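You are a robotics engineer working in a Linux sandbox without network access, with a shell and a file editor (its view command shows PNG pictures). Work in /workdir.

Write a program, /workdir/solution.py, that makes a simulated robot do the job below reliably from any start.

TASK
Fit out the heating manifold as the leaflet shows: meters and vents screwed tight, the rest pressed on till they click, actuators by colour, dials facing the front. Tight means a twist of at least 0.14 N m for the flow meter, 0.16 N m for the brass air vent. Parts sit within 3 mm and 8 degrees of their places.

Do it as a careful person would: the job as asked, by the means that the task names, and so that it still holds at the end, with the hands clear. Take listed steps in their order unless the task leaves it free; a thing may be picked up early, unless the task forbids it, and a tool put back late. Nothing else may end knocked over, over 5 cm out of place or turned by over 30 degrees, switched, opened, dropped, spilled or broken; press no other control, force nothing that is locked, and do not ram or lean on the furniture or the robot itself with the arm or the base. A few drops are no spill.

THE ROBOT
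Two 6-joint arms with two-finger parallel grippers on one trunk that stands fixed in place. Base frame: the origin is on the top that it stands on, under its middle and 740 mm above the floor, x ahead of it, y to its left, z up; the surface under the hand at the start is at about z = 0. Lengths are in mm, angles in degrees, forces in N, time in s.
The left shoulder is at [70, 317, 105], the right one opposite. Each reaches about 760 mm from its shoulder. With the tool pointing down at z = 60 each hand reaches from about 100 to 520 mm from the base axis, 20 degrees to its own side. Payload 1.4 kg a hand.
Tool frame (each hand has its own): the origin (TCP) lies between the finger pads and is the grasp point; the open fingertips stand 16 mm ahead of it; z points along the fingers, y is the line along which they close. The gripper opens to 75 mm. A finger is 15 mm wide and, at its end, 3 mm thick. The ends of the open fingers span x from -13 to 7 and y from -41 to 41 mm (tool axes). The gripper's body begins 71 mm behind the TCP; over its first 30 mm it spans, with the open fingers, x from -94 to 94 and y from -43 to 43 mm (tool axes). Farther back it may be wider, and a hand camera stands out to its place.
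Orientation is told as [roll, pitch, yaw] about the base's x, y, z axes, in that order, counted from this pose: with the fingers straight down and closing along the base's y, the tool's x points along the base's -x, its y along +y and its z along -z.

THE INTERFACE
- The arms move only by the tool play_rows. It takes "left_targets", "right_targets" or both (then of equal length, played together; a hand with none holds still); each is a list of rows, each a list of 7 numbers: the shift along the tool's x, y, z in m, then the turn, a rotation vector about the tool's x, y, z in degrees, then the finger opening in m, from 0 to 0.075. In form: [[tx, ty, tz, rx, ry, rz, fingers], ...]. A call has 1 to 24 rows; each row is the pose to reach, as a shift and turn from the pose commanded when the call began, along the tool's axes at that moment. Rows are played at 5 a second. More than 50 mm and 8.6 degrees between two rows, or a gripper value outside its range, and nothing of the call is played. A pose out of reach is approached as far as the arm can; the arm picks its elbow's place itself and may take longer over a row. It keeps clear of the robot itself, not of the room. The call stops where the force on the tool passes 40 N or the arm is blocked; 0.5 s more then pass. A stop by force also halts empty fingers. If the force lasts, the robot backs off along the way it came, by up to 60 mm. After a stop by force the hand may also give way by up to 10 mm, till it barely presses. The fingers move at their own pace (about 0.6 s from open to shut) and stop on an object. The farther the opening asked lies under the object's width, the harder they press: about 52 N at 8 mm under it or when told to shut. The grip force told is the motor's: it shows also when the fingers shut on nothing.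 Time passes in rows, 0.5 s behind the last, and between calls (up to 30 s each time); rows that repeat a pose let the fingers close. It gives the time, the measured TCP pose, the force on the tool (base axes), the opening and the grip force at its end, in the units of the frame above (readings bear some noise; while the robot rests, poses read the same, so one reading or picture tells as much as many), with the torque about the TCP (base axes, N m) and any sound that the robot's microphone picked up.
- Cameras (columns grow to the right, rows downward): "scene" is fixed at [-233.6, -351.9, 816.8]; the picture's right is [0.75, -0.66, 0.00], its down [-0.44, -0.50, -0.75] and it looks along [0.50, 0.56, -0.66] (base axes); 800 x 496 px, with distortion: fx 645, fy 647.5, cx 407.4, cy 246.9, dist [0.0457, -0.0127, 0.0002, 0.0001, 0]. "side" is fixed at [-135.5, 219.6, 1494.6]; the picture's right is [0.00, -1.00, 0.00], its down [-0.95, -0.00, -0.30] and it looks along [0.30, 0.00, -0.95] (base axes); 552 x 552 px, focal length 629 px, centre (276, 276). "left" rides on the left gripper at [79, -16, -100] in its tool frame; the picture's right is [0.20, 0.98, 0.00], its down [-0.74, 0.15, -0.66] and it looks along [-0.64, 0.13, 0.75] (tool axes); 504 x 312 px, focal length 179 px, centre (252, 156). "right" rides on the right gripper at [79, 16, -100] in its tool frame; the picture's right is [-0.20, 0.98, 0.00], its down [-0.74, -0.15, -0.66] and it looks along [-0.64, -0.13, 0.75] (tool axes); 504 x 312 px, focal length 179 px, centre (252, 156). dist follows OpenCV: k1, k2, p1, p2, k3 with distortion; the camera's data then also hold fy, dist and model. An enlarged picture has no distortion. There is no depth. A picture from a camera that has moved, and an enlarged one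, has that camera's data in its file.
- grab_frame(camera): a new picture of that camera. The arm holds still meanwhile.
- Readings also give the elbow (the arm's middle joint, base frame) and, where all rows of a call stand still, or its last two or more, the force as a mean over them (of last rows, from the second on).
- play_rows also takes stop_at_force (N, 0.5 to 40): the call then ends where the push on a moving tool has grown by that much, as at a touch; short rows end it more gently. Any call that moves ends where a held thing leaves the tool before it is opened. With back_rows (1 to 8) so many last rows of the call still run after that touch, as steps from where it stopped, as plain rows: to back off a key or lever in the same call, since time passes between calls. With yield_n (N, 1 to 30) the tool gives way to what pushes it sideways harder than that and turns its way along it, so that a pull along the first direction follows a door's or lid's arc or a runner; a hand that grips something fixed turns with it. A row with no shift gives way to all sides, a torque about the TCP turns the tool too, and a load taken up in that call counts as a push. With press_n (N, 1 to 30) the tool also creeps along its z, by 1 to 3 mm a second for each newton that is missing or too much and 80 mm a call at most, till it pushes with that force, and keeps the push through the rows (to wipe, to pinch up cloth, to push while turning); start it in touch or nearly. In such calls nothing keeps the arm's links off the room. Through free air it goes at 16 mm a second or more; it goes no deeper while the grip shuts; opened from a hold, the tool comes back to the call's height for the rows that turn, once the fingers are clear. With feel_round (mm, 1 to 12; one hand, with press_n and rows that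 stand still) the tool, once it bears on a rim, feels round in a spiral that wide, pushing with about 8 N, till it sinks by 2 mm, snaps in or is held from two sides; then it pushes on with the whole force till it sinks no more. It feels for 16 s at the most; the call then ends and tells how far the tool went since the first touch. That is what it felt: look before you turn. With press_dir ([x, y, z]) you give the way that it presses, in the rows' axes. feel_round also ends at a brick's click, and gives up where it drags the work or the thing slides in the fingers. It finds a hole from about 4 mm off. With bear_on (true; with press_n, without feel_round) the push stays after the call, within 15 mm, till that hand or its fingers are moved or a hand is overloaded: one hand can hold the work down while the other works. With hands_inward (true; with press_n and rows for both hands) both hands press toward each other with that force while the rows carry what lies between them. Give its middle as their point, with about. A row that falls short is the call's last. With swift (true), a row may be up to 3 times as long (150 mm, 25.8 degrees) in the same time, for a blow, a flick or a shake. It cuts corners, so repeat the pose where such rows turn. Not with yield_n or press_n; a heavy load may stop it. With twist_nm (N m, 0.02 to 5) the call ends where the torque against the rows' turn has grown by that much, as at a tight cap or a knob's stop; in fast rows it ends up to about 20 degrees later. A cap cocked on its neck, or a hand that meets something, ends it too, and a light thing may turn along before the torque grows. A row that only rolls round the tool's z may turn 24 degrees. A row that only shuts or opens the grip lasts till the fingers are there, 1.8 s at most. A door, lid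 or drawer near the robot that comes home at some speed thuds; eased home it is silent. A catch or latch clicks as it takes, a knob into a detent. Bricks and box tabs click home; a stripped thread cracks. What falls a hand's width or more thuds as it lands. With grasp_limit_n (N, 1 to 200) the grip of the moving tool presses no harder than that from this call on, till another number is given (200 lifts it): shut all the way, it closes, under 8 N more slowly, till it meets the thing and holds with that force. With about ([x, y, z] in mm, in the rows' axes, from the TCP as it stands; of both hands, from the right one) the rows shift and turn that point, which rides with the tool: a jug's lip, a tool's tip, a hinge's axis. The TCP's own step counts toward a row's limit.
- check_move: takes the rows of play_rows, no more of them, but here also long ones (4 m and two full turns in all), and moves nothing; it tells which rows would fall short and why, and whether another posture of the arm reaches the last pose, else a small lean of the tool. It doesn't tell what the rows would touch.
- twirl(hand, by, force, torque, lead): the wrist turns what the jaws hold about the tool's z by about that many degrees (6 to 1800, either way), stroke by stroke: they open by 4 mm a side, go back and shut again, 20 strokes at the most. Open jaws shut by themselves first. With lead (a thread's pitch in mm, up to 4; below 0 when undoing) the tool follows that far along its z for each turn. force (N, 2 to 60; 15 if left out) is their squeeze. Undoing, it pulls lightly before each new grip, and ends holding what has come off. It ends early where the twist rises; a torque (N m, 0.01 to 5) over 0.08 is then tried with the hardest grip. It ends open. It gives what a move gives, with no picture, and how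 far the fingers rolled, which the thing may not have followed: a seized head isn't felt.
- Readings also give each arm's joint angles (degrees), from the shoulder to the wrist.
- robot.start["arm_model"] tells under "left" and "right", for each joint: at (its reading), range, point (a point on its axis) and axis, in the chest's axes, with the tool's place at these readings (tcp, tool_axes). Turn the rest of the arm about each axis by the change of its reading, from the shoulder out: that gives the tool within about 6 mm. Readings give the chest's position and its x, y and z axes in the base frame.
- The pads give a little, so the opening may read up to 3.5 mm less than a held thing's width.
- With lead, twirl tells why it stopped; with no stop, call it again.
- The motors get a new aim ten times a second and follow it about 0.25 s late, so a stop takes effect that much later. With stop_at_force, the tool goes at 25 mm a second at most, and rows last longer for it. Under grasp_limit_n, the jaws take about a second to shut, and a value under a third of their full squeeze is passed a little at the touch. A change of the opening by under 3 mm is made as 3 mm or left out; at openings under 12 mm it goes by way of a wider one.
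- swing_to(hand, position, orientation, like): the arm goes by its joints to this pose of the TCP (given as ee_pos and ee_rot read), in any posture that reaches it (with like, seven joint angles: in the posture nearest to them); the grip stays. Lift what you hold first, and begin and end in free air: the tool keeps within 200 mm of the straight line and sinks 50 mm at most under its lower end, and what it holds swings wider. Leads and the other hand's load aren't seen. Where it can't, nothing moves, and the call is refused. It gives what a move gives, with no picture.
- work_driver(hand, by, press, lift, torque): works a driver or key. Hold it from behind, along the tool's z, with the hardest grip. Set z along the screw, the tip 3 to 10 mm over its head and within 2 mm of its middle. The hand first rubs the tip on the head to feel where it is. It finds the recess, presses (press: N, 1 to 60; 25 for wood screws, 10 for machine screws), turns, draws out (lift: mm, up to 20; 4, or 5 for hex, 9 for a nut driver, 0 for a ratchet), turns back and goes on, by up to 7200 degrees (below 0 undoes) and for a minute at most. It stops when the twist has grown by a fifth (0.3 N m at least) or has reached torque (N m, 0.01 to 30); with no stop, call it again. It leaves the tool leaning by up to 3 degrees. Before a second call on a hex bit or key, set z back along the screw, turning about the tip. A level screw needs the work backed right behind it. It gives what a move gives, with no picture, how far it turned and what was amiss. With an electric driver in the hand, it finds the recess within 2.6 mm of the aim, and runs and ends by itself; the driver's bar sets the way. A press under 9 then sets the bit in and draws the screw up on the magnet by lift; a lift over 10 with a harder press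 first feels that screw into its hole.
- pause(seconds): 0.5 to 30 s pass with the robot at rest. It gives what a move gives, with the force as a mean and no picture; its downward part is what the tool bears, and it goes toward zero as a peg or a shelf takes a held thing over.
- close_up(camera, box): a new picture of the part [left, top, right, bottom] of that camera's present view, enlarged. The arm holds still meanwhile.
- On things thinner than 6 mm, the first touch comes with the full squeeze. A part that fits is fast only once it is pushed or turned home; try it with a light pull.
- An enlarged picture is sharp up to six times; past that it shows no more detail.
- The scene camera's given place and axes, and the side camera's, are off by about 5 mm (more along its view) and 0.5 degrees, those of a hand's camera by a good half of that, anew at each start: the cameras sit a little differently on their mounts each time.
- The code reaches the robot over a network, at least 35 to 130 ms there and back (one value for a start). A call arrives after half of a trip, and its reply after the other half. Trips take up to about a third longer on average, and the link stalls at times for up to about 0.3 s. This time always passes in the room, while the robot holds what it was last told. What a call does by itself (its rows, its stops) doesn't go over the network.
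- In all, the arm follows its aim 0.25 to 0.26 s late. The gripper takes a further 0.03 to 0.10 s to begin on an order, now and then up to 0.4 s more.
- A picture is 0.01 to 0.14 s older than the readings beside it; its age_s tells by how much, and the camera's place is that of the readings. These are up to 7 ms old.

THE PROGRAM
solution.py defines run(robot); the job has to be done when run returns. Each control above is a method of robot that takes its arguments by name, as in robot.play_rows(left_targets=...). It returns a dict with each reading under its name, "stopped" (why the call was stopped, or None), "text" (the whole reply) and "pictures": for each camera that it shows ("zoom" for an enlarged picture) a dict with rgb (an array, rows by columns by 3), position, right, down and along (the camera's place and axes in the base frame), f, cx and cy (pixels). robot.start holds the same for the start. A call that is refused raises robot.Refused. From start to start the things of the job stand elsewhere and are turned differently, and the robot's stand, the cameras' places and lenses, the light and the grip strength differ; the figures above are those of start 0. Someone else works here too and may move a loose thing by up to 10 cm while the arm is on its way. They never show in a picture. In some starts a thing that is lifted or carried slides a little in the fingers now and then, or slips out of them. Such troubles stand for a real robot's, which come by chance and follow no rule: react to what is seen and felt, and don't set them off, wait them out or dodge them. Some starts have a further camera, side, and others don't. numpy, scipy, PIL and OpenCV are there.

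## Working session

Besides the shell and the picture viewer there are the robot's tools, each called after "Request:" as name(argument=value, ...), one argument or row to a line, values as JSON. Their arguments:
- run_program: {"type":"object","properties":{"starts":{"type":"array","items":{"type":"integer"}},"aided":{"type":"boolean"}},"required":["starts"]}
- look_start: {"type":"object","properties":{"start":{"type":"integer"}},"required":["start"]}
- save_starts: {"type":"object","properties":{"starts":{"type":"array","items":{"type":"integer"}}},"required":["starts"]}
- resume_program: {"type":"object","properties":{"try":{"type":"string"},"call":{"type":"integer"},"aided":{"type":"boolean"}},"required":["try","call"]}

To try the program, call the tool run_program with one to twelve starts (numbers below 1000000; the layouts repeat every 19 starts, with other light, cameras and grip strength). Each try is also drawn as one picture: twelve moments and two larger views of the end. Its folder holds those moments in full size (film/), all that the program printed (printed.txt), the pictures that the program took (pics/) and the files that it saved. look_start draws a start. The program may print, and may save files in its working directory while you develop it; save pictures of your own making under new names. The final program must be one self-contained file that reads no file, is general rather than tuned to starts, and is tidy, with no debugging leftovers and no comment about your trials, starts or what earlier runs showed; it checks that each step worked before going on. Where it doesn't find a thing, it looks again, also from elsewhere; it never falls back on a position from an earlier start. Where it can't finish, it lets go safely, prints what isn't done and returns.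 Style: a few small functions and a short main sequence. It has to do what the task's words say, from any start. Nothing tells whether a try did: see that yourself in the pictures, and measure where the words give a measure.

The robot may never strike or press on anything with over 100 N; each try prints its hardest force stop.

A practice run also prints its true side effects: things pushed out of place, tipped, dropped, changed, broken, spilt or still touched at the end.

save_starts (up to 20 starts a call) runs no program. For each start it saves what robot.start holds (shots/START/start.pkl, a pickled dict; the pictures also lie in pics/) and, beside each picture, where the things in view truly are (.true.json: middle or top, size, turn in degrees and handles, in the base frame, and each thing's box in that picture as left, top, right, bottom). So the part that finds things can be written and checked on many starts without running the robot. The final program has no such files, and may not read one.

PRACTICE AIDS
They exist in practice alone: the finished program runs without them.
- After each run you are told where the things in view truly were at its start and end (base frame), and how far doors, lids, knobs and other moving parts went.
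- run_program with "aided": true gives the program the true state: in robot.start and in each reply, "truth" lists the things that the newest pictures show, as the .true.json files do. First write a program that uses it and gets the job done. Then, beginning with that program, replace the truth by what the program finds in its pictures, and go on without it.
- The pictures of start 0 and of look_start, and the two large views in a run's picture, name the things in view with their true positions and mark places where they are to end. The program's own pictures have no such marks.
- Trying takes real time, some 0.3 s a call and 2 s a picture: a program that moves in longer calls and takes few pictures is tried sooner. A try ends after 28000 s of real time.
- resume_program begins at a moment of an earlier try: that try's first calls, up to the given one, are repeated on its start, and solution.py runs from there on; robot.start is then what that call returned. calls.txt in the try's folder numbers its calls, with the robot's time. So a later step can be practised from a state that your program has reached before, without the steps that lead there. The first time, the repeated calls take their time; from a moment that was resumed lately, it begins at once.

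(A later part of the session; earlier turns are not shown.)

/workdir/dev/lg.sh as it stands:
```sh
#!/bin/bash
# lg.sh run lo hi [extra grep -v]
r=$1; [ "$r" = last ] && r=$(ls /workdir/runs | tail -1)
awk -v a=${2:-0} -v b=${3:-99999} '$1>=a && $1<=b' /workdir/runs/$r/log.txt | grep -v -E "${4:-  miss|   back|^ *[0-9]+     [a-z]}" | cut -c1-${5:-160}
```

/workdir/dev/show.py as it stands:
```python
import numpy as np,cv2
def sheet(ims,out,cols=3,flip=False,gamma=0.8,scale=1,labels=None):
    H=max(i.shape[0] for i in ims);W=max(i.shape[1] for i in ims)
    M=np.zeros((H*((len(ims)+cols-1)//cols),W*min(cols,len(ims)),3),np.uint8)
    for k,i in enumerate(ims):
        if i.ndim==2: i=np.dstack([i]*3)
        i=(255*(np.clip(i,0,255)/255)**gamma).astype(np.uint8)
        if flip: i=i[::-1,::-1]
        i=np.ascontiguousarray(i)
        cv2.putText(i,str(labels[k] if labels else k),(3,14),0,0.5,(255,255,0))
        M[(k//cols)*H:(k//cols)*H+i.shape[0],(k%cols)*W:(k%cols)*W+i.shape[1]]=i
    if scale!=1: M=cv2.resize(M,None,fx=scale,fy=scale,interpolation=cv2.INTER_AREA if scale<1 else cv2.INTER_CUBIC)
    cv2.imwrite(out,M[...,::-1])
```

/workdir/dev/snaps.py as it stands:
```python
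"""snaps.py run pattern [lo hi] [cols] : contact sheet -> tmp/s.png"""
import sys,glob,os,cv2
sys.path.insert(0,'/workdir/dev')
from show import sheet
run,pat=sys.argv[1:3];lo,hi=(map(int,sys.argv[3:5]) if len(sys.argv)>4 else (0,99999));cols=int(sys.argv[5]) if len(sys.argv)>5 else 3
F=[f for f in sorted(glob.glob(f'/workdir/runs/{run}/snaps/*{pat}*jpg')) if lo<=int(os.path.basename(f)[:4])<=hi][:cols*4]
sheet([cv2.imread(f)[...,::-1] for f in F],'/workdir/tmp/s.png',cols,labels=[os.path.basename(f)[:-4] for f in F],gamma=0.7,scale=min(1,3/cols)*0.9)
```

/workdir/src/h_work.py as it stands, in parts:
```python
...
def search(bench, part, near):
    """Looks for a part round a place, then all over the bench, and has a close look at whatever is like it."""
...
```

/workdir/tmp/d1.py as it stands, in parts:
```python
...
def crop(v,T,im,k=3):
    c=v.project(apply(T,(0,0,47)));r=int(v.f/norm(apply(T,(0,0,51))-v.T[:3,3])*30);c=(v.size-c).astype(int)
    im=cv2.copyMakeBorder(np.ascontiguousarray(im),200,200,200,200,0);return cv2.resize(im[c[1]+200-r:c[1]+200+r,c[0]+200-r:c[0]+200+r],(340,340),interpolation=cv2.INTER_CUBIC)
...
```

View /workdir/runs/058_start96/film.png

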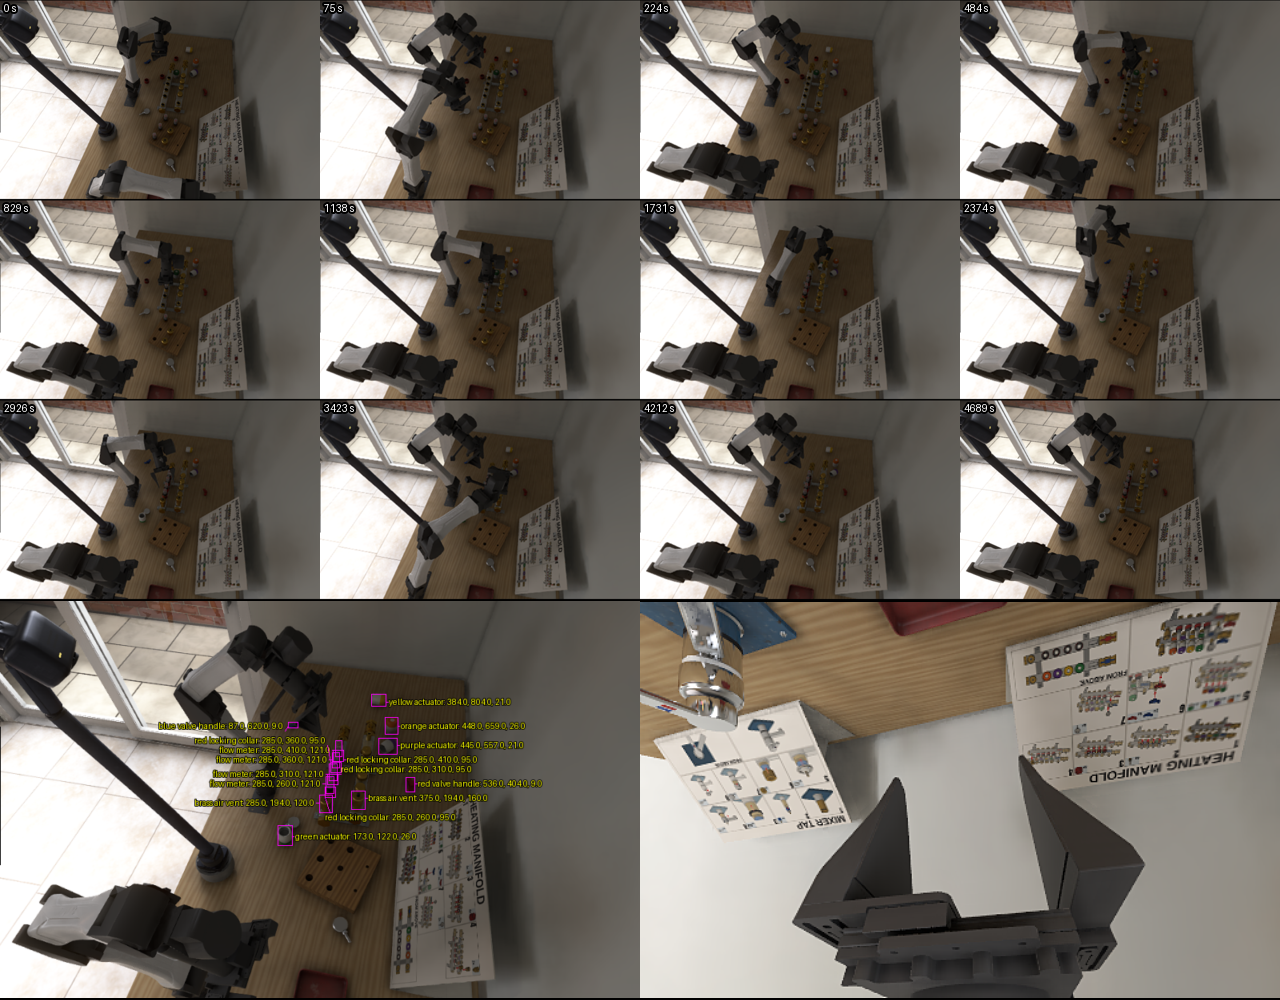

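```bash
cd /workdir; awk '$1>=902 && $1<=1003' runs/058_start96/log.txt | cut -c1-100 | head -50; echo; awk '$1>=1043 && $1<=1136' runs/058_start105/log.txt | cut -c1-100 | head -50; ls runs/058_start96/pics | sed -n '1,3p'; ls runs/058_start96/ ; cat dev/dbg.py
```

```text
 902 !! SETBACK stopped in row 4 (left hand): the held thing left the tool; the commanded pose is no
 927     green actuator [114. 541.  45.] 0.00 0.00 0
 927     green actuator [105. 571.  30.] 0.00 0.00 0
1002     green actuator [ 80. 601.  45.] 0.00 0.00 0
1002     green actuator [ 83. 601.  30.] 0.00 0.00 0
1002 !! SETBACK the green actuator has not been seen

1043 !! SETBACK stopped in row 10 (left hand): the held thing left the tool; the commanded pose is n
1135 !! SETBACK the yellow actuator has not been seen
000_left.json
000_left.png
000_right.json
calls.txt
film
film.png
log.txt
pics
printed.txt
snaps
solution.py
states
"""development logging; the final build has none of it"""
import sys,pickle,time,os
import numpy as np,cv2
np.set_printoptions(precision=1,suppress=True,linewidth=220)
STATE=dict(calls=0,t=0,file=None,n=0)
def log(*a):
    text=' '.join(f'{x:.2f}' if isinstance(x,(float,np.floating)) else str(x) for x in a)
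    if STATE['file']: STATE['file'].write(f"{STATE['calls']:4d} {text}\n");STATE['file'].flush()
    elif STATE.get('loud',True): print(text)
def snap(name,view,things,others=()):
    if not STATE['file']: return
    from c_sight import outline,apply
    im=view.rgb.copy()
    for t in things:
        P,N,E=outline(t,view.T[:3,3],2,[o for o in [*things,*others,*view.gripper] if o is not t])
        for u in view.project(apply(t.T,P)):
            if abs(u).max()<2000: cv2.circle(im,tuple(((u-0.5)*16).astype(int).tolist()),12,(0,255,255),-1,cv2.LINE_AA,4)
    os.makedirs('snaps',exist_ok=True);cv2.imwrite(f"snaps/{STATE['calls']:04d}_{name.replace(' ','_')}.jpg",im[::-1,::-1,::-1])
    if name.startswith('any'):
        import copy;v=copy.copy(view);v.smooth=None;v.toned={};pickle.dump((v,[t.T for t in things]),open(f"snaps/{STATE['calls']:04d}.pkl",'wb'))
def keep(name,bench,views=False):
    if not STATE['file']: return
    import copy
    b=copy.copy(bench);b.time=STATE['t'];b.robot=None;b.arms=[copy.copy(a) for a in bench.arms]
    for a in b.arms: a.robot=None;a.reply={k:v for k,v in a.reply.items() if k!='pictures'}
    b.views=[copy.copy(v) for v in bench.views] if views else []
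    for v in b.views: v.smooth=None;v.toned={}
    os.makedirs('states',exist_ok=True);pickle.dump(b,open(f"states/{STATE['calls']:04d}_{name.replace(' ','_')}.pkl",'wb'))
class Spy:
    def __init__(s,r,calls=0):
        s.r=r;s.start=r.start;s.Refused=r.Refused;STATE['file']=open('log.txt','w');STATE['calls']=calls
    def __getattr__(s,n):
        f=getattr(s.r,n)
        def g(**k):
            try: r=f(**k)
            except s.Refused as e:
                log('!! refused',n,str(e)[:200]);raise
            STATE['calls']+=1;STATE['t']=r.get('time',STATE['t'])
            said=[l for l in r['text'].split('\n') if 'heard' in l or 'stopped' in l or 'out of reach' in l]
            if said: log('  !',n,' | '.join(said)[:260])
            if r.get('truth'): STATE['truth']=r['truth']
            return r
        return g
def truth(arm,part,tag='',point=None):
    """aided runs: where the newest picture's things of this kind truly are"""
    import re
    if 'truth' not in STATE: return
    word={'dial':'gauge|dial|thermo'}.get(part.kind,part.kind)
    T=[t for t in STATE.get('truth',[]) if re.search(word,t['name'])]
    log('  TRUTH',tag,[{k:x for k,x in t.items() if k not in('box','name','handles')} for t in T] or [t['name'] for t in STATE.get('truth',[])],'mine',part.centre())
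```

```bash
cd /workdir; cat src/b_shape.py
```

```text
from a_geo import *
# ---------------------------------------------------------------- shapes

PAINTS = dict(
    brass=(148, 122, 52), steel=(135, 135, 135), mirror=(145, 145, 145), white=(165, 158, 152), glass=(185, 170, 180),
    shade=(85, 80, 75), dark=(60, 57, 55), black=(20, 18, 15), red=(115, 44, 38), hollow=(50, 23, 18), blue=(48, 64, 104),
    green=(62, 120, 75), yellow=(184, 150, 50), purple=(105, 74, 142), orange=(188, 102, 53), finger=(55, 55, 55),
    table=(135, 115, 88), wood=(112, 84, 55))
ZONES = ("green", "yellow", "purple", "orange")


class Body:
    """Some points, with the box and the ball round them."""

    def __init__(self, points):
        self.points = np.asarray(points, float)
        self.middle, self.half = (self.points.min(0) + self.points.max(0)) / 2, np.ptp(self.points, axis=0) / 2
        self.radius = norm(self.points - self.middle, axis=1).max()


class Solid(Body):
    """The convex hull of some points, in one paint."""

    def __init__(self, paint, points):
        super().__init__(points)
        self.paint, hull = paint, ConvexHull(self.points)
        self.planes = hull.equations[np.unique(hull.equations.round(4), axis=0, return_index=True)[1]]
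        face, side = np.nonzero(hull.neighbors > np.arange(len(hull.neighbors))[:, None])
        faces = hull.equations[face], hull.equations[hull.neighbors[face, side]]
        bent = (faces[0][:, :3] * faces[1][:, :3]).sum(1) < 0.99999
        self.edge_faces = [f[bent] for f in faces]
        self.edge_ends = [hull.simplices[face, (side + k) % 3][bent] for k in (1, 2)]


class Thing(Body):
    """Some solids at a pose."""

    def __init__(self, solids, T=None):
        super().__init__(np.vstack([s.points for s in solids]))
        self.solids, self.T = solids, T

    def centre(self):
        return apply(self.T, self.middle)

    def corners(self):
        return apply(self.T, self.points)


def clearance(things, balls, most=15.0):
    """How far each set of balls (x, y, z, radius) keeps from the things, up to `most`."""
    centres, radii = balls[..., :3].astype(np.float32), balls[..., 3].astype(np.float32)
    low, high = (centres - radii[..., None]).min(1) - most, (centres + radii[..., None]).max(1) + most
    gaps = np.full(len(balls), float(most))
    for thing in things:
        corners, back = thing.corners(), inv(thing.T).astype(np.float32)
        near = np.nonzero(((high > corners.min(0)) & (low < corners.max(0))).all(1))[0]
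        local = centres[near] @ back[:3, :3].T + back[:3, 3]
        owner, k = np.nonzero(within(thing, local, radii[near] + most))
        owner, local, radius = near[owner], local[owner, k], radii[near[owner], k]
        for solid in thing.solids if len(k) else ():
            k = within(solid, local, radius + most)
            np.minimum.at(gaps, owner[k], (local[k] @ solid.planes[:, :3].T + solid.planes[:, 3]).max(1) - radius[k])
    return gaps


def within(body, points, margin):
    """Which points lie near the box round a solid or a thing."""
    return np.logical_and.reduce([abs(points[..., k] - body.middle[k]) < margin + body.half[k] for k in range(3)])


def balls_at(T, balls):
    points = apply(T, balls[:, :3])
    return np.concatenate([points, np.broadcast_to(balls[:, 3:], points[..., :1].shape)], -1)


def filling(solids):
    """Balls that fill some solids."""
    balls = []
    for solid in solids:
        radius = solid.half.min()
        if radius > 2:
            points = solid.points[::4 if len(solid.points) > 30 else 1]
            balls.append(np.insert(solid.middle + (points - solid.middle) * (1 - radius / solid.half), 3, radius, axis=1))
    return np.unique(np.vstack(balls).round(1), axis=0)


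def block(x, y, z, T=np.eye(4)):
    return Thing([Solid("table", box(x, y, z))], T)


def box(x, y, z):
    return np.array(list(product(x, y, z)), float)


def lathe(profile, at=np.eye(4), sides=32):
    """The points of a profile of (radius, height) turned about z."""
    a = np.arange(sides) * 2 * np.pi / sides
    return apply(at, np.vstack([np.c_[r * np.cos(a), r * np.sin(a), np.full(sides, z)] for r, z in profile]))


def ring(paint, profile, count=14):
    """A hollow turned shape as so many sectors."""
    points = np.insert(profile, 1, 0, axis=1)
    return [(paint, apply(rz(360 / count * np.array([k, k + 0.5, k + 1])), points).reshape(-1, 3)) for k in range(count)]


def disc(radius, z, at=np.eye(4)):
    return lathe([(radius, z - 0.02), (radius, z + 0.02)], at)


BARS = (shift(), shift(89.7, 0, 40.2))
PORTS = (75, 25, -25, -75)
VENT_Y, DIAL_Y, VALVE_Y = -141, 136.8, 196.7


def bar_solids(rear):
    bar, along = BARS[rear], BARS[rear] @ shift(z=64.3) @ rx(-90) @ rz(30)
    solids = [Solid("steel", apply(bar, np.r_[box((-19.1, 19.1), (-157, 157), (48, 80.2)),
                                              box((-16, 16), (-157, 157), (45, 83.2))]))]
    holes = [(VENT_Y, 11.7, 93.6, 7.6), (DIAL_Y, 7.4, 108.8, 3.4)]
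    for y in PORTS:
        if rear:
            solids += [Solid("brass", lathe([(14.5, 88), (14.5, 100), (13.5, 101)], bar @ shift(y=y))),
                       Solid("brass", lathe([(18, 83), (18, 88.6)], bar @ shift(y=y), 6))]
        else:
            holes.append((y, 12.5, 93.5, 9.5))
    for y, radius, top, bore in holes:
        solids += [Solid("brass", lathe([(radius, 83), (radius, top - 0.6), (radius - 0.6, top)], bar @ shift(y=y))),
                   Solid("black", disc(bore, top, bar @ shift(y=y)))]
    for radius, start, end, sides in ((20.1, 159.7, 172.4, 6), (20.1, 221.3, 232.4, 6), (20.3, -172.5, -161, 6),
                                      (17.6, 183, 210.6, 32), (14.3, 172, 222, 32)):
        solids.append(Solid("brass", lathe([(radius, start), (radius, end)], along, sides)))
    for y in (-108, 108):
        solids += [Solid("steel", apply(bar, box((-16, 16), (y - 8, y + 8), (-bar[2, 3], 46)))),
                   Solid("steel", apply(bar, box((-45, 45), (y - 13, y + 13), (-bar[2, 3], 6 - bar[2, 3]))))]
    solids.append(Solid("steel", apply(bar, box((-10, 10), (-85, 85), (19, 46)))))
    return solids + [Solid("brass", lathe([(7.6, 64), (7.6, 90.7)], bar @ shift(y=VALVE_Y))),
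                     Solid("brass", box((-3.2, 3.2), (-3.2, 3.2), (90, 100.7)) + apply(bar, (0, VALVE_Y, 0))),
                     Solid("blue" if rear else "red", apply(bar, box((-19.15, -19), (109, 153), (57, 73.3))))]


def label_solids(colours):
    return [Solid(colour, apply(BARS[1], box((-19.15, -19), (y - 20.2, y + 20.2), (54.2, 76.1))))
            for y, colour in zip(PORTS, colours)]


def part_solids(kind, colour=None):
    if kind == "meter":
        shapes = [("brass", lathe([(9.3, 0), (9.3, 10)])), ("brass", lathe([(12.5, 10), (12.5, 11.5)])),
                  ("brass", lathe([(12, 11), (12, 20.8)])), ("dark", lathe([(11.1, 20.8), (11.1, 34.5)])),
                  ("glass", lathe([(9.7, 34.5), (9.7, 67.3), (7.7, 70)]))]
    elif kind == "vent":
        shapes = [("brass", lathe([(7.5, 0), (7.5, 9)])), ("brass", lathe([(10.7, 9), (10.7, 17)])),
                  ("brass", lathe([(11.3, 16.3), (15.3, 19.3), (15.3, 46)])),
                  ("brass", lathe([(17, 45.4), (17, 51), (15, 55.5)])),
                  ("dark", lathe([(4.1, 55.5), (4.1, 64), (3.1, 65)]))]
    elif kind == "collar":
        shapes = [("red", lathe([(15.9, 0), (16.5, 0.6), (16.5, 21.4), (15.9, 22)])),
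                  ("hollow", disc(13.3, 0)), ("hollow", disc(13.3, 22))]
    elif kind == "collar in the air":
        shapes = [*ring("red", [(13.7, 0), (15.9, 0), (16.5, 0.6), (16.5, 21.4), (15.9, 22), (13.7, 22)]),
                  *ring("hollow", [(13.4, 0.4), (13.8, 0.4), (13.8, 21.6), (13.4, 21.6)])]
    elif kind == "actuator":
        shapes = [("white", lathe([(19.3, 0), (19.6, 10)])), ("white", lathe([(20, 9), (21, 10), (21, 33.7)])),
                  (colour, lathe([(21, 33.7), (21, 46.3), (17.7, 51.5)])),
                  ("white", lathe([(8.1, 51.5), (8.1, 52)])), ("shade", disc(15.3, 0))]
    elif kind == "handle":
        wing = np.array([(x, y, z) for x, z in ((9, 4), (9, 15.1), (26.4, 7.3), (30, 13), (28.5, 23), (20, 23))
                         for y in (-3.4, 3.4)])
        shapes = [(colour, box((-9, 9), (-9, 9), (0, 16))), (colour, wing), (colour, wing * (-1, 1, 1))]
    else:
        back = shift(z=51) @ ry(90)
        shapes = [("mirror", points) for points in (
            lathe([(20, -7.3), (20, 4.5)], back), disc(20, 4.5, back), disc(18, 7, back),
            lathe([(2.9, 0), (3.9, 1.5), (3.9, 24.3)]), lathe([(7.2, 24.3), (7.2, 29)]), lathe([(3.5, 29), (3.5, 32)]))]
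    return [Solid(*shape) for shape in shapes]


LEAFLET = [Solid("white", apply(ry(29), box((0, 1), (-210, 210), (0, 297)))),
           Solid("steel", [(x, y, z) for x, z in ((4, 0), (240, 0), (140, 245)) for y in (-195, 195)])]
RACK = [Solid("wood", box((-94, 94), (-100, 100), (0, 28)))]
RACK_HOLES = dict(meter=[(-64, 66), (-64, 0), (-64, -66), (0, 66)], vent=[(0, 0), (0, -66)])


def gripper_solids(opening):
    solids = [Solid("finger", box((-96, 4), (-48, 48), (-80, -50)))]
    for side in (-1, 1):
        blade = [(x, side * (opening / 2 + t), z) for x, z, thick in
                 ((7, 16, 3), (-8, 16, 3), (8, -48, 27), (-50, -30, 20), (-50, -48, 27)) for t in (0, thick)]
        solids += [Solid("finger", blade),
                   Solid("finger", box((-96, 8), (side * opening / 2, side * (opening / 2 + 27)), (-60, -36)))]
    return solids


FINGER = ((14.5, -5, 3), (10, -9, 5), (5, -13, 7), (0, -17, 9), (-6, -23, 11), (-13, -32, 14), (-22, -46, 18),
          (-33, -72, 22), (-44, -92, 27), (-58, -92, 27))
HAND = np.array([(x, y, -76, 16) for x in (-84, -58, -32, -7) for y in (-36, -12, 12, 36)]
                + [(-44, 0, z, 33) for z in (-95, -120, -145, -170)], float)
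SIGHT_LINE = np.linspace((60, 12, -100, 6), (28, 5, -44, 6), 4)
CAMERA_HOUSING = np.insert(box((-7, 7), (-7, 7), (-23, -9)), 3, 8.5, axis=1)


def finger_balls(opening):
    """Balls that fill the fingers; FINGER lists height, rear edge and thickness."""
    balls = []
    for (z, rear, thick), side in product(FINGER, (-1, 1)):
        r = thick / 2
        for x in np.linspace(7 - r, min(rear + r, 7 - r), int((7 - rear) / (r + 1)) + 1):
            balls.append((x, side * (opening / 2 + r), z, r))
    return np.array(balls)
```

```bash
cd /workdir; python - <<'E'
from PIL import Image
a=Image.open('runs/058_start105/film.png');b=Image.open('runs/058_start110/film.png')
print(a.size);im=Image.new('RGB',(1280,800));im.paste(a.crop((0,600,1280,1000)),(0,0));im.paste(b.crop((0,600,1280,1000)),(0,400));im.save('tmp/s.png')
E
bash dev/lg.sh 058_start110 1470 1800 | cut -c1-150
```

```text
(1280, 1000)
1470   ! play_rows heard: snap
1470    push 17 [-0.7  0.5 -4.1] [0.9, 1.0, 20.2]
1473 == dial
1473  pick dial [ 530.2 -237.1    7.2] 9.38 right 15
1475    route 20 2.00 20.00
1479   inspect dial 0.45 0.86 [0.9 0.8 3.6] [ 0.  -0.   1.6]
1484    at [ 1.6 -0.5 -3.9  0.6  0.1 -0.1]
1485   grip 38.20 for 40 60.20
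1488   held 0.65 [-1.9 -0.7  4.5 -0.3  0.8  0.4] of 0.63 0.65 0.65 0.00
1488  deliver 10.11 [381.7 -15.1 124.7]
1488    route 26 0.00 20.00
1489   ! play_rows stopped in row 6 (right hand): the held thing left the tool; the commanded pose is now the measured one
1490 !! SETBACK stopped in row 6 (right hand): the held thing left the tool; the commanded pose is now the measured one
1516   maybe dial [507. -97.   9.] 320.24
1519   inspect dial 0.19 0.90 [-0.8  1.6  0.2] [ 0.  -0.  -0.6]
1519  pick dial [505.8 -95.3   8.8] 8.77 right 24
1524   inspect dial 0.43 0.89 [ 0.6 -3.3  0.8] [-0.   0.  -0.8]
1529    at [ 1.4  0.3 -2.8 -0.1  0.3 -0.1]
1530   grip 38.20 for 40 60.40
1533   held 0.72 [ 1.3 -0.4  3.   0.5 -0.2 -0.5] of 0.72 0.62 0.62 0.00
1533  deliver 10.39 [381.7 -15.1 124.7]
1538   seat 0.91 [-1.7  1.9  1. ]
1540   held 0.67 [-0.4  0.1  1.   0.3  0.4 -0.4] of 0.67 0.58 0.58 0.00
1547   lowered [ 0.8 -0.6 17.3] tilt 0.38 [-0.5, 1.6, 2.9]
1548    push 0 [ 1.  -0.8 17. ] [-1.5, 1.8, 2.7]
1549    push 4 [ 0.5 -0.9 14.7] [0.1, -0.3, 3.1]
1550    push 7 [-1.5  0.7  7.2] [0.2, 1.4, 5.1]
1551    push 7 [-0.8  0.1  6.4] [-0.7, 2.1, 7.7]
1552   rests [-0.2  0.2  8.4]
1554   turn dial 149.82 -81.15 484.31 6
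1558   seat 0.88 [ 1.1 -2.1  2.4]
1565    at [-1.7 -0.2 -1.3  0.  -0.3 -0.1]
1566   grip 13.00 for 14 60.10
1567   turned [-1.9  3.2 10.3  0.7 -0.7 69.3]
1569   turn dial 69.35 -69.35 699.24 6
1574   seat 0.87 [-1.2 -0.3 -0.1]
1583    at [-0.8 -0.6 -0.8 -0.2 -0.4 -0.1]
1584   grip 13.10 for 14 59.70
1585   turned [ 1.6  1.7  8.6  0.2 -0.3  0.3]
1586    push 10 [ 1.4  3.2 -1.6] [0.4, 0.0, 7.7]
1587    push 10 [ 1.3  2.9 -3.2] [0.4, 1.4, 13.8]
1588    push 17 [-0.7  3.7 -5.2] [-1.2, 3.6, 19.8]
1589    push 23 [ -1.3   5.9 -12.5] [-1.5, 1.7, 24.7]
1597   seat 0.65 [-0.5  1.7  2.4]
1598   check dial 0.29 [-0.7 -0.1  1.   0.1  0.9 -3.9] thought 0.24 print 0.00 eye [-52.  11. 168.]
1598 !! SETBACK the dial does not face the front
1598   turn dial 176.09 -102.72 475.90 5
1602   seat 0.91 [0.3 1.9 1.4]
1609    at [ 2.5  0.6  2.1 -0.3 -0.1 -0. ]
1610   grip 13.10 for 14 59.90
1611   turned [-1.2  0.  -2.7  0.4  0.  73.4]
1613   turn dial 73.45 -73.45 699.05 6
1618   seat 0.90 [-1.4 -0.7 -0.1]
1623    at [ 0.5 -1.   0.8 -0.3 -0.3 -0.3]
1624   grip 13.10 for 14 60.00
1625   ! play_rows heard: snap
1625   turned [ 2.1  1.8 -2.4  0.5  0.   0.7]
1633   seat 0.85 [-1.   1.9  2.4]
1634   check dial 0.62 [ 0.7 -0.4  0.5  0.1  0.2  0.8] thought 0.69 print 7.69 eye [-65. -24. 181.]
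1634 == dial
1634  pick dial [ 102.2 -398.6    7. ] 8.52 right 14
1639   inspect dial 0.28 0.39 [-2.6 -0.2  2.5] [-0.  -0.   9.7]
1644    at [ 0.1 -0.3 -1.7  0.4 -0.2 -0.2]
1645   grip 43.80 for 40 60.60
1648   held 0.64 [-0.1  2.6  2.3  0.2  1.1 -0.5] of 0.64 0.64 0.64 0.00
1648  deliver 10.55 [292.  -14.7  84.5]
1654   seat 0.90 [-0.1  0.4  0.3]
1656   held 0.58 [ 0.3 -0.2 -0.1 -0.4 -1.1  0.8] of 0.58 0.58 0.58 0.00
1667   lowered [-0.8  1.  14.9] tilt 0.37 [0.5, 0.7, 0.5]
1668    push 0 [-1.2  0.8 12.3] [0.0, 0.2, 1.3]
1669    push 4 [-8.6 -6.2 -5.9] [0.2, 0.2, 2.3]
1670   ! play_rows stopped in row 5 (right hand): the held thing left the tool; the commanded pose is now the measured one
1671 !! SETBACK stopped in row 5 (right hand): the held thing left the tool; the commanded pose is now the measured one
1700   maybe dial [ 354. -192.    8.] 241.00
1703   inspect dial 0.28 0.79 [-0.6 -0.3  0.8] [0.  0.  1.6]
1703  pick dial [ 352.9 -192.2    8.4] -102.48 left 16
1703  drag -99
1703 !! SETBACK the dial is out of reach
1728   maybe dial [ 354. -193.    8.] 285.10
1731   inspect dial 0.08 0.81 [-0.6 -0.8  0.4] [-0.  -0.   1.1]
1731  pick dial [ 353.6 -193.6    8.1] -102.48 left 16
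1731  drag -99
1731 !! SETBACK the dial is out of reach
1757   maybe dial [ 356. -191.    7.] 208.09
1760   inspect dial 0.23 0.85 [-2.7 -1.3  0.8] [-0.  -0.   3.4]
1760  pick dial [ 352.9 -192.6    8.2] -102.48 left 16
1760  drag -99
1760 !! SETBACK the dial is out of reach
1787   maybe dial [ 384. -183.    7.] 206.74
1790   inspect dial 0.01 0.70 [-3.5  2.1  0.1] [-0.  -0.   2.9]
1790  pick dial [ 381.  -180.7    7.4] -102.48 left 16
1790  drag -99
1790 !! SETBACK the dial is out of reach
```

View /workdir/tmp/s.png

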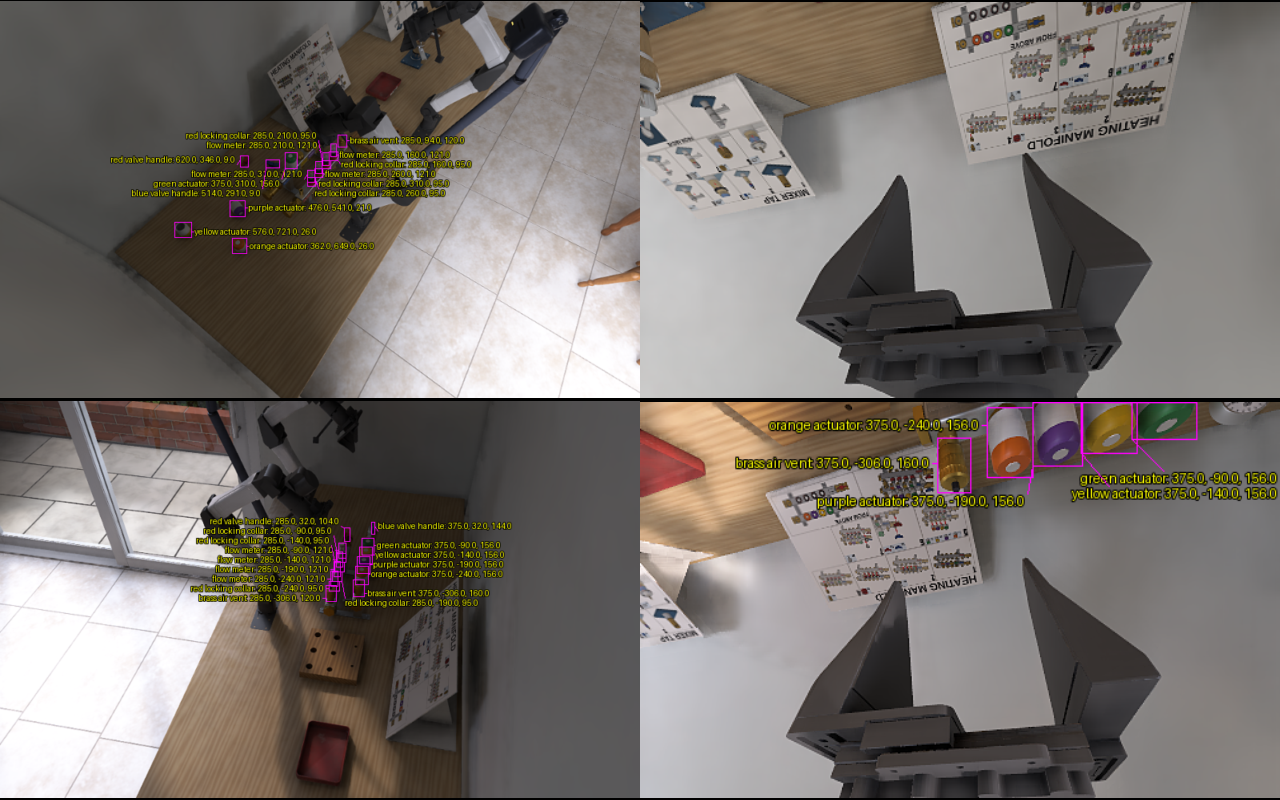

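```bash
cd /workdir; python dev/snaps.py 058_start110 "" 1634 1704 3; python - <<'E'
import glob,re,collections,numpy as np
D=collections.defaultdict(list)
for f in sorted(glob.glob('runs/0[45]*/log.txt')):
    kind=None
    for l in open(f):
        m=re.search(r'== (?:\w+ )?(\w+)',l)
        if m: kind=m[1]
        m=re.search(r'(\d+)   grip ([\d.-]+) for (\d+)',l)
        if m: D[kind,int(m[3])].append((float(m[2])-int(m[3]),f[5:-8],m[1]))
for k,v in sorted(D.items(),key=str):
    a=np.array([x[0] for x in v]);med=np.median(a)
    print(k,len(a),'med',round(med,1),[(round(x[0],1),x[1][:3]+x[1][9:],x[2]) for x in v if abs(x[0]-med)>1.6][:9])
E
```

```text
('120', 14) 6 med -1.0 []
('180', 14) 5 med -1.0 []
('180', 40) 2 med -1.2 []
('8', 14) 2 med -1.0 []
('8', 40) 1 med -1.4 []
('actuator', 42) 287 med -1.3 []
('collar', 33) 198 med -1.3 []
('collar', 5) 11 med -0.8 [(-5.0, '05755', '626')]
('dial', 14) 133 med -0.9 [(-14.0, '04320', '2646'), (-14.0, '04320', '2672'), (23.2, '04527', '1379'), (-14.0, '04527', '1453'), (-14.0, '04741', '422')]
('dial', 40) 171 med -1.6 [(-40.0, '04320', '2700'), (-40.0, '04320', '2728'), (-40.0, '04320', '2786'), (-40.0, '04320', '2813'), (-40.0, '04322', '3307'), (-40.0, '04322', '3357'), (-40.0, '04322', '3395'), (-40.0, '04322', '3432'), (-40.0, '04322', '3469')]
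('handle', 16) 26 med -0.2 [(1.9, '04525', '1264'), (1.6, '04527', '1226'), (2.1, '04528', '1198'), (1.6, '05779', '1220'), (1.6, '058101', '1268')]
('handle', 18) 58 med -0.6 []
('handle', 60) 81 med -1.5 [(-28.5, '04322', '2929'), (-28.2, '04323', '2555'), (-60.0, '04526', '1085')]
('meter', 19) 138 med -1.4 []
('to', 14) 4 med -1.0 []
('to', 40) 2 med -1.4 []
('vent', 34) 70 med -1.5 []
```

View /workdir/tmp/s.png

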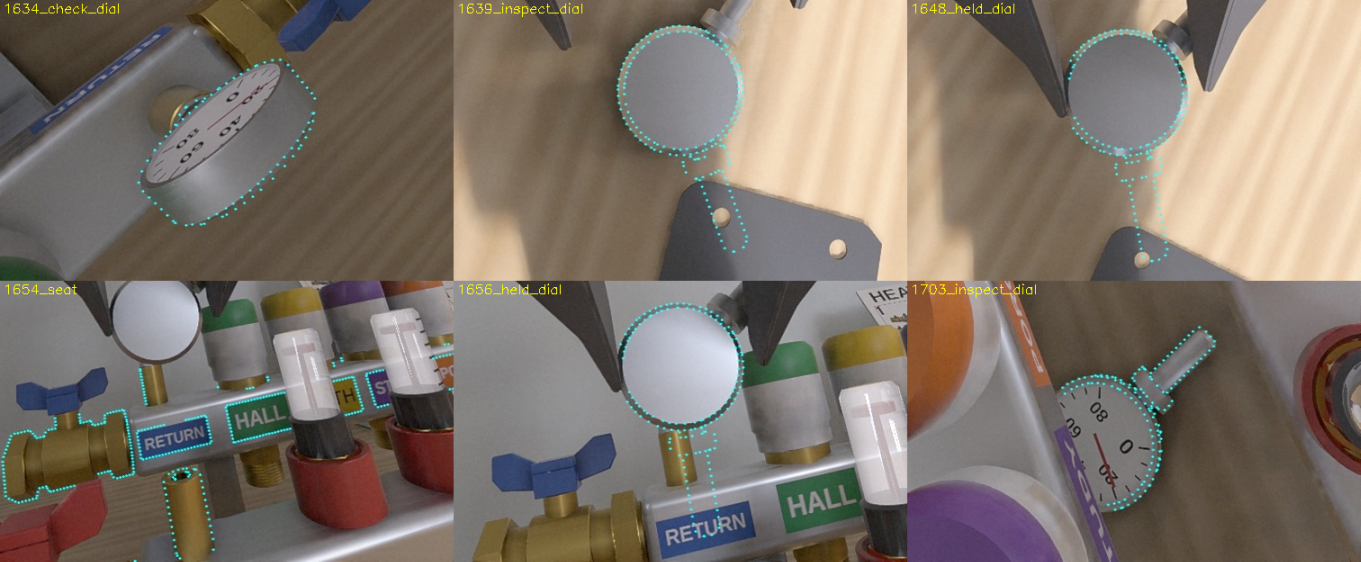

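```bash
cd /workdir; cat src/c_sight.py
```

```text
from b_shape import *
# ---------------------------------------------------------------- fitting shapes to pictures


class View:
    """A picture with its camera's pose."""

    def __init__(self, picture, T):
        self.rgb, self.T, self.f = picture["rgb"], T, picture["f"]
        self.centre, self.gripper = np.array([picture["cx"], picture["cy"]]), []
        if picture.get("dist") is not None:
            lens, plain = (np.array([[self.f, 0, picture["cx"]], [0, fy, picture["cy"]], [0, 0, 1]])
                           for fy in (picture.get("fy", self.f), self.f))
            self.rgb = cv2.undistort(self.rgb, lens, np.array(picture["dist"], float), None, plain)
        self.size = np.array(self.rgb.shape[1::-1])
        self.smooth, self.toned = cv2.GaussianBlur(self.rgb.astype(np.float32), (0, 0), 0.8), {}

    def tones(self, blur):
        if blur not in self.toned:
            self.toned[blur] = tone(cv2.GaussianBlur(self.smooth, (0, 0), blur / 1.5))
        return self.toned[blur]

    def pixels(self, in_camera):
        return in_camera[..., :2] / np.maximum(in_camera[..., 2:], 1e-3) * self.f + self.centre

    def project(self, points):
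        return self.pixels(apply(inv(self.T), points))

    def shows(self, pixels, border=3):
        return ((pixels > border) & (pixels < self.size - border)).all(-1)

    def unhidden(self, things):
        """A picture that is 1 but for 0 where the things or the gripper are."""
        mask = np.ones(self.rgb.shape[:2], np.float32)
        for thing in (*things, *self.gripper):
            for points in (apply(inv(self.T) @ thing.T, solid.points) for solid in thing.solids):
                points[:, 2] = np.maximum(points[:, 2], 5)
                cv2.fillConvexPoly(mask, cv2.convexHull(self.pixels(points).astype(np.int32)), 0)
        return cv2.erode(mask, np.ones((5, 5)))

    def worth(self, points, things):
        """How well a sheet of points is seen: 1 from straight above at 250 mm."""
        in_camera = apply(inv(self.T), points)
        pixels, distance = self.pixels(in_camera), norm(in_camera, axis=-1)
        seen = sample(self.unhidden(things), pixels) * self.shows(pixels) * (in_camera[..., 2] > 20)
        return seen * steepness(self.T[2, 3] - points[..., 2], distance)


def steepness(height, distance):
    return np.minimum(250 / distance, 1.2) ** 2 * (np.maximum(height, 0) / distance) ** 3


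def camera_pose(picture):
    return pose(np.array([picture["right"], picture["down"], picture["along"]]).T, picture["position"])


def sample(image, pixels):
    pixels = (pixels - 0.5).astype(np.float32)
    return cv2.remap(image, pixels[..., 0], pixels[..., 1], cv2.INTER_LINEAR, borderMode=cv2.BORDER_REPLICATE)


def tone(rgb):
    """Log colour in which brightness counts less than hue."""
    log = np.log(np.asarray(rgb, np.float32) + 6)
    return log - 0.65 * log.mean(-1, keepdims=True)


TONES = {paint: tone(rgb) for paint, rgb in PAINTS.items()}


def passes(body, eye, rays):
    gap = body.middle - eye
    along = rays @ gap
    return np.nonzero((gap @ gap - along ** 2 < body.radius ** 2) & (along > -body.radius))[0]


def cast(things, eye, points):
    """The first solid on each ray from the eye through the points (or None), and its distance."""
    first, depth = np.full(len(points), None), np.full(len(points), np.inf)
    directions = unit(points - eye)
    for thing in things:
        start, rays = apply(inv(thing.T), eye), directions @ thing.T[:3, :3]
        near = passes(thing, start, rays)
        for solid in thing.solids if len(near) else ():
            k = near[passes(solid, start, rays[near])]
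            if len(k):
                rate = rays[k] @ solid.planes[:, :3].T + 1e-12
                reach = -(solid.planes[:, :3] @ start + solid.planes[:, 3]) / rate
                enter = np.where(rate < 0, reach, 0).max(1)
                hit = (enter < np.where(rate >= 0, reach, np.inf).min(1)) & (enter < depth[k])
                first[k[hit]], depth[k[hit]] = solid, enter[hit]
    return first, depth


def silhouette(solid, eye, step):
    """Points along a solid's outline, and their outward normals."""
    front, back = (faces @ np.r_[eye, 1] > 0 for faces in solid.edge_faces)
    a, b = (solid.points[ends[front != back]] for ends in solid.edge_ends)
    lengths = norm(np.cross(b - a, unit(a - eye)), axis=1)
    marks = np.arange(step / 2, lengths.sum(), step)
    k = np.searchsorted(np.cumsum(lengths), marks)
    points = b[k] + (a - b)[k] * ((np.cumsum(lengths)[k] - marks) / lengths[k])[:, None]
    normals = unit(np.cross((b - a)[k], points - eye))
    return points, normals * np.sign(((points - solid.middle) * normals).sum(1))[:, None]


def outline(thing, eye, step, others=()):
    """A thing's visible edges, in its own frame: points, normals and the change of tone across them."""
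    solids = [s for s in thing.solids if s.paint != "steel"]
    pieces = [silhouette(s, apply(inv(thing.T), eye), step) for s in solids]
    points, normals = (np.vstack(column) for column in zip(*pieces))
    owner = np.repeat(solids, [len(p) for p, _ in pieces])
    scene = [thing, *others]
    inner, _ = cast(scene, eye, apply(thing.T, points - 0.15 * normals))
    outer, depth = cast(scene, eye, apply(thing.T, points + 0.7 * normals))
    _, cover = cast(others, eye, apply(thing.T, points + 2 * normals))
    contrast = np.array([TONES[a.paint] - TONES[b.paint if b else "table"] for a, b in zip(owner, outer)])
    mirrors = np.array([solid.paint == "mirror" for solid in owner])
    keep = (inner == owner) & (contrast.any(1) | mirrors) & (cover > norm(apply(thing.T, points) - eye, axis=1) + 3)
    return points[keep], normals[keep], (unit(contrast) * np.where(mirrors, 0.4, 1)[:, None])[keep]


def along_contrast(change, contrast):
    """How much of a change of tone is the expected one; as far as that is unsure, any change counts."""
    return (change * contrast).sum(-1) + (1 - norm(contrast, axis=-1)) * norm(change, axis=-1)


def edge_offsets(view, pixels, across, contrast, reach):
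    """How far along `across` the picture's edge lies from each pixel, and how strong it is."""
    steps = np.arange(-reach - 1.5, reach + 1.6, 0.5)
    line = pixels[:, None] + across[:, None] * steps[:, None]
    profile = sum(sample(view.smooth, line + across[:, None, ::-1] * (k, -k)) for k in (-1.5, 0, 1.5)) / 3
    a, b, steps = profile[:, :-4], profile[:, 4:], steps[2:-2]
    change = (a - b) / ((a + b) / 2 + 12 + 0.15 * (a + b).mean(-1, keepdims=True))
    strength = along_contrast(change - 0.65 * change.mean(-1, keepdims=True), contrast[:, None])
    peak = (strength * np.exp(-0.5 * (steps / reach) ** 2))[:, 1:-1].argmax(1) + 1
    before, best, after = (strength[np.arange(len(peak)), peak + k] for k in (-1, 0, 1))
    fine = 0.5 * (before - after) / np.minimum(before - 2 * best + after, -1e-6)
    return steps[peak] + 0.5 * np.clip(fine, -1, 1), np.maximum(best, 0)


def rate_poses(view, thing, poses, blur, others=(), step=4):
    """How well each of some poses near the thing's own puts its outline on the picture's edges."""
    points, normals, contrast = outline(thing, view.T[:3, 3], step, others)
    if len(points) < 5:
        return np.zeros(len(poses))
    spread = normals * blur / view.f * norm(apply(thing.T, points) - view.T[:3, 3], axis=1, keepdims=True)
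    image, scores = view.tones(blur), []
    for batch in np.array_split(inv(view.T) @ poses, len(poses) // 300 + 1):
        inner, outer = (view.pixels((points + k * spread) @ batch[:, :3, :3].transpose(0, 2, 1) + batch[:, None, :3, 3])
                        for k in (-1, 1))
        change = along_contrast(sample(image, inner) - sample(image, outer), contrast)
        scores.append((np.tanh(change / 0.3) * view.shows(inner)).mean(1))
    return np.concatenate(scores)


def edge_terms(view, T, edges, reach):
    """For the edge points in a view: slope by the pose, offset, trust and tolerance (pixels)."""
    to_camera = inv(view.T) @ T
    seen = view.shows(view.pixels(apply(to_camera, edges[0])))
    if seen.sum() < 5:
        return np.zeros((0, 9))
    points, normals, contrast = (column[seen] for column in edges)
    pixels = view.pixels(apply(to_camera, points))
    across = (view.pixels(apply(to_camera, points + 0.1 * normals)) - pixels) / 0.1
    gain = norm(across, axis=1, keepdims=True)
    reach = max(1.5, reach * np.median(gain))
    offset, strength = edge_offsets(view, pixels, across / gain, contrast, reach)
    slope = np.c_[normals, np.radians(np.cross(points, normals))] * gain
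    return np.c_[slope, offset, np.clip(strength / 0.08, 0, 1), np.full(len(offset), max(0.7, reach / 4))]


def refine(views, thing, reaches, spread, others=(), axes=np.eye(4), step=2):
    """Moves a thing's outline onto the edges in the views, seeking ever less far (reaches, mm).

    spread is how far the thing may be off along and about the axes. Gives its pose and the share of
    its outline that lies on an edge.
    """
    turn = axes[:3, :3].T @ thing.T[:3, :3]
    loose = np.block([[turn, np.radians(turn @ np.cross(np.eye(3), thing.middle).T)], [0 * turn, turn]])
    fitted, prior = Thing(thing.solids, thing.T), loose.T @ np.diag(1.0 / np.square(spread)) @ loose
    for reach in reaches:
        eyes = {tuple(view.T[:3, 3]) for view in views}
        edges = {eye: outline(fitted, np.array(eye), step, others) for eye in eyes}
        terms = np.vstack([edge_terms(view, fitted.T, edges[tuple(view.T[:3, 3])], reach) for view in views])
        if len(terms) < 12:
            return thing.T, 0.0
        slope, (offset, trust, tolerance) = terms[:, :6], terms[:, 6:].T
        back, move = to_twist(inv(fitted.T) @ thing.T), np.zeros(6)
        for power in (0.3, 1, 1, 1, 1, 1):
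            weight = 0.1 * trust / tolerance ** 2 / (1 + ((offset - slope @ move) / tolerance) ** 2) ** power
            move = np.linalg.solve(slope.T @ (slope * weight[:, None]) + prior, slope.T @ (weight * offset) + prior @ back)
        fitted.T = fitted.T @ from_twist(move)
    return fitted.T, np.mean((abs(offset - slope @ move) < 1.5) & (trust > 0.6))
```

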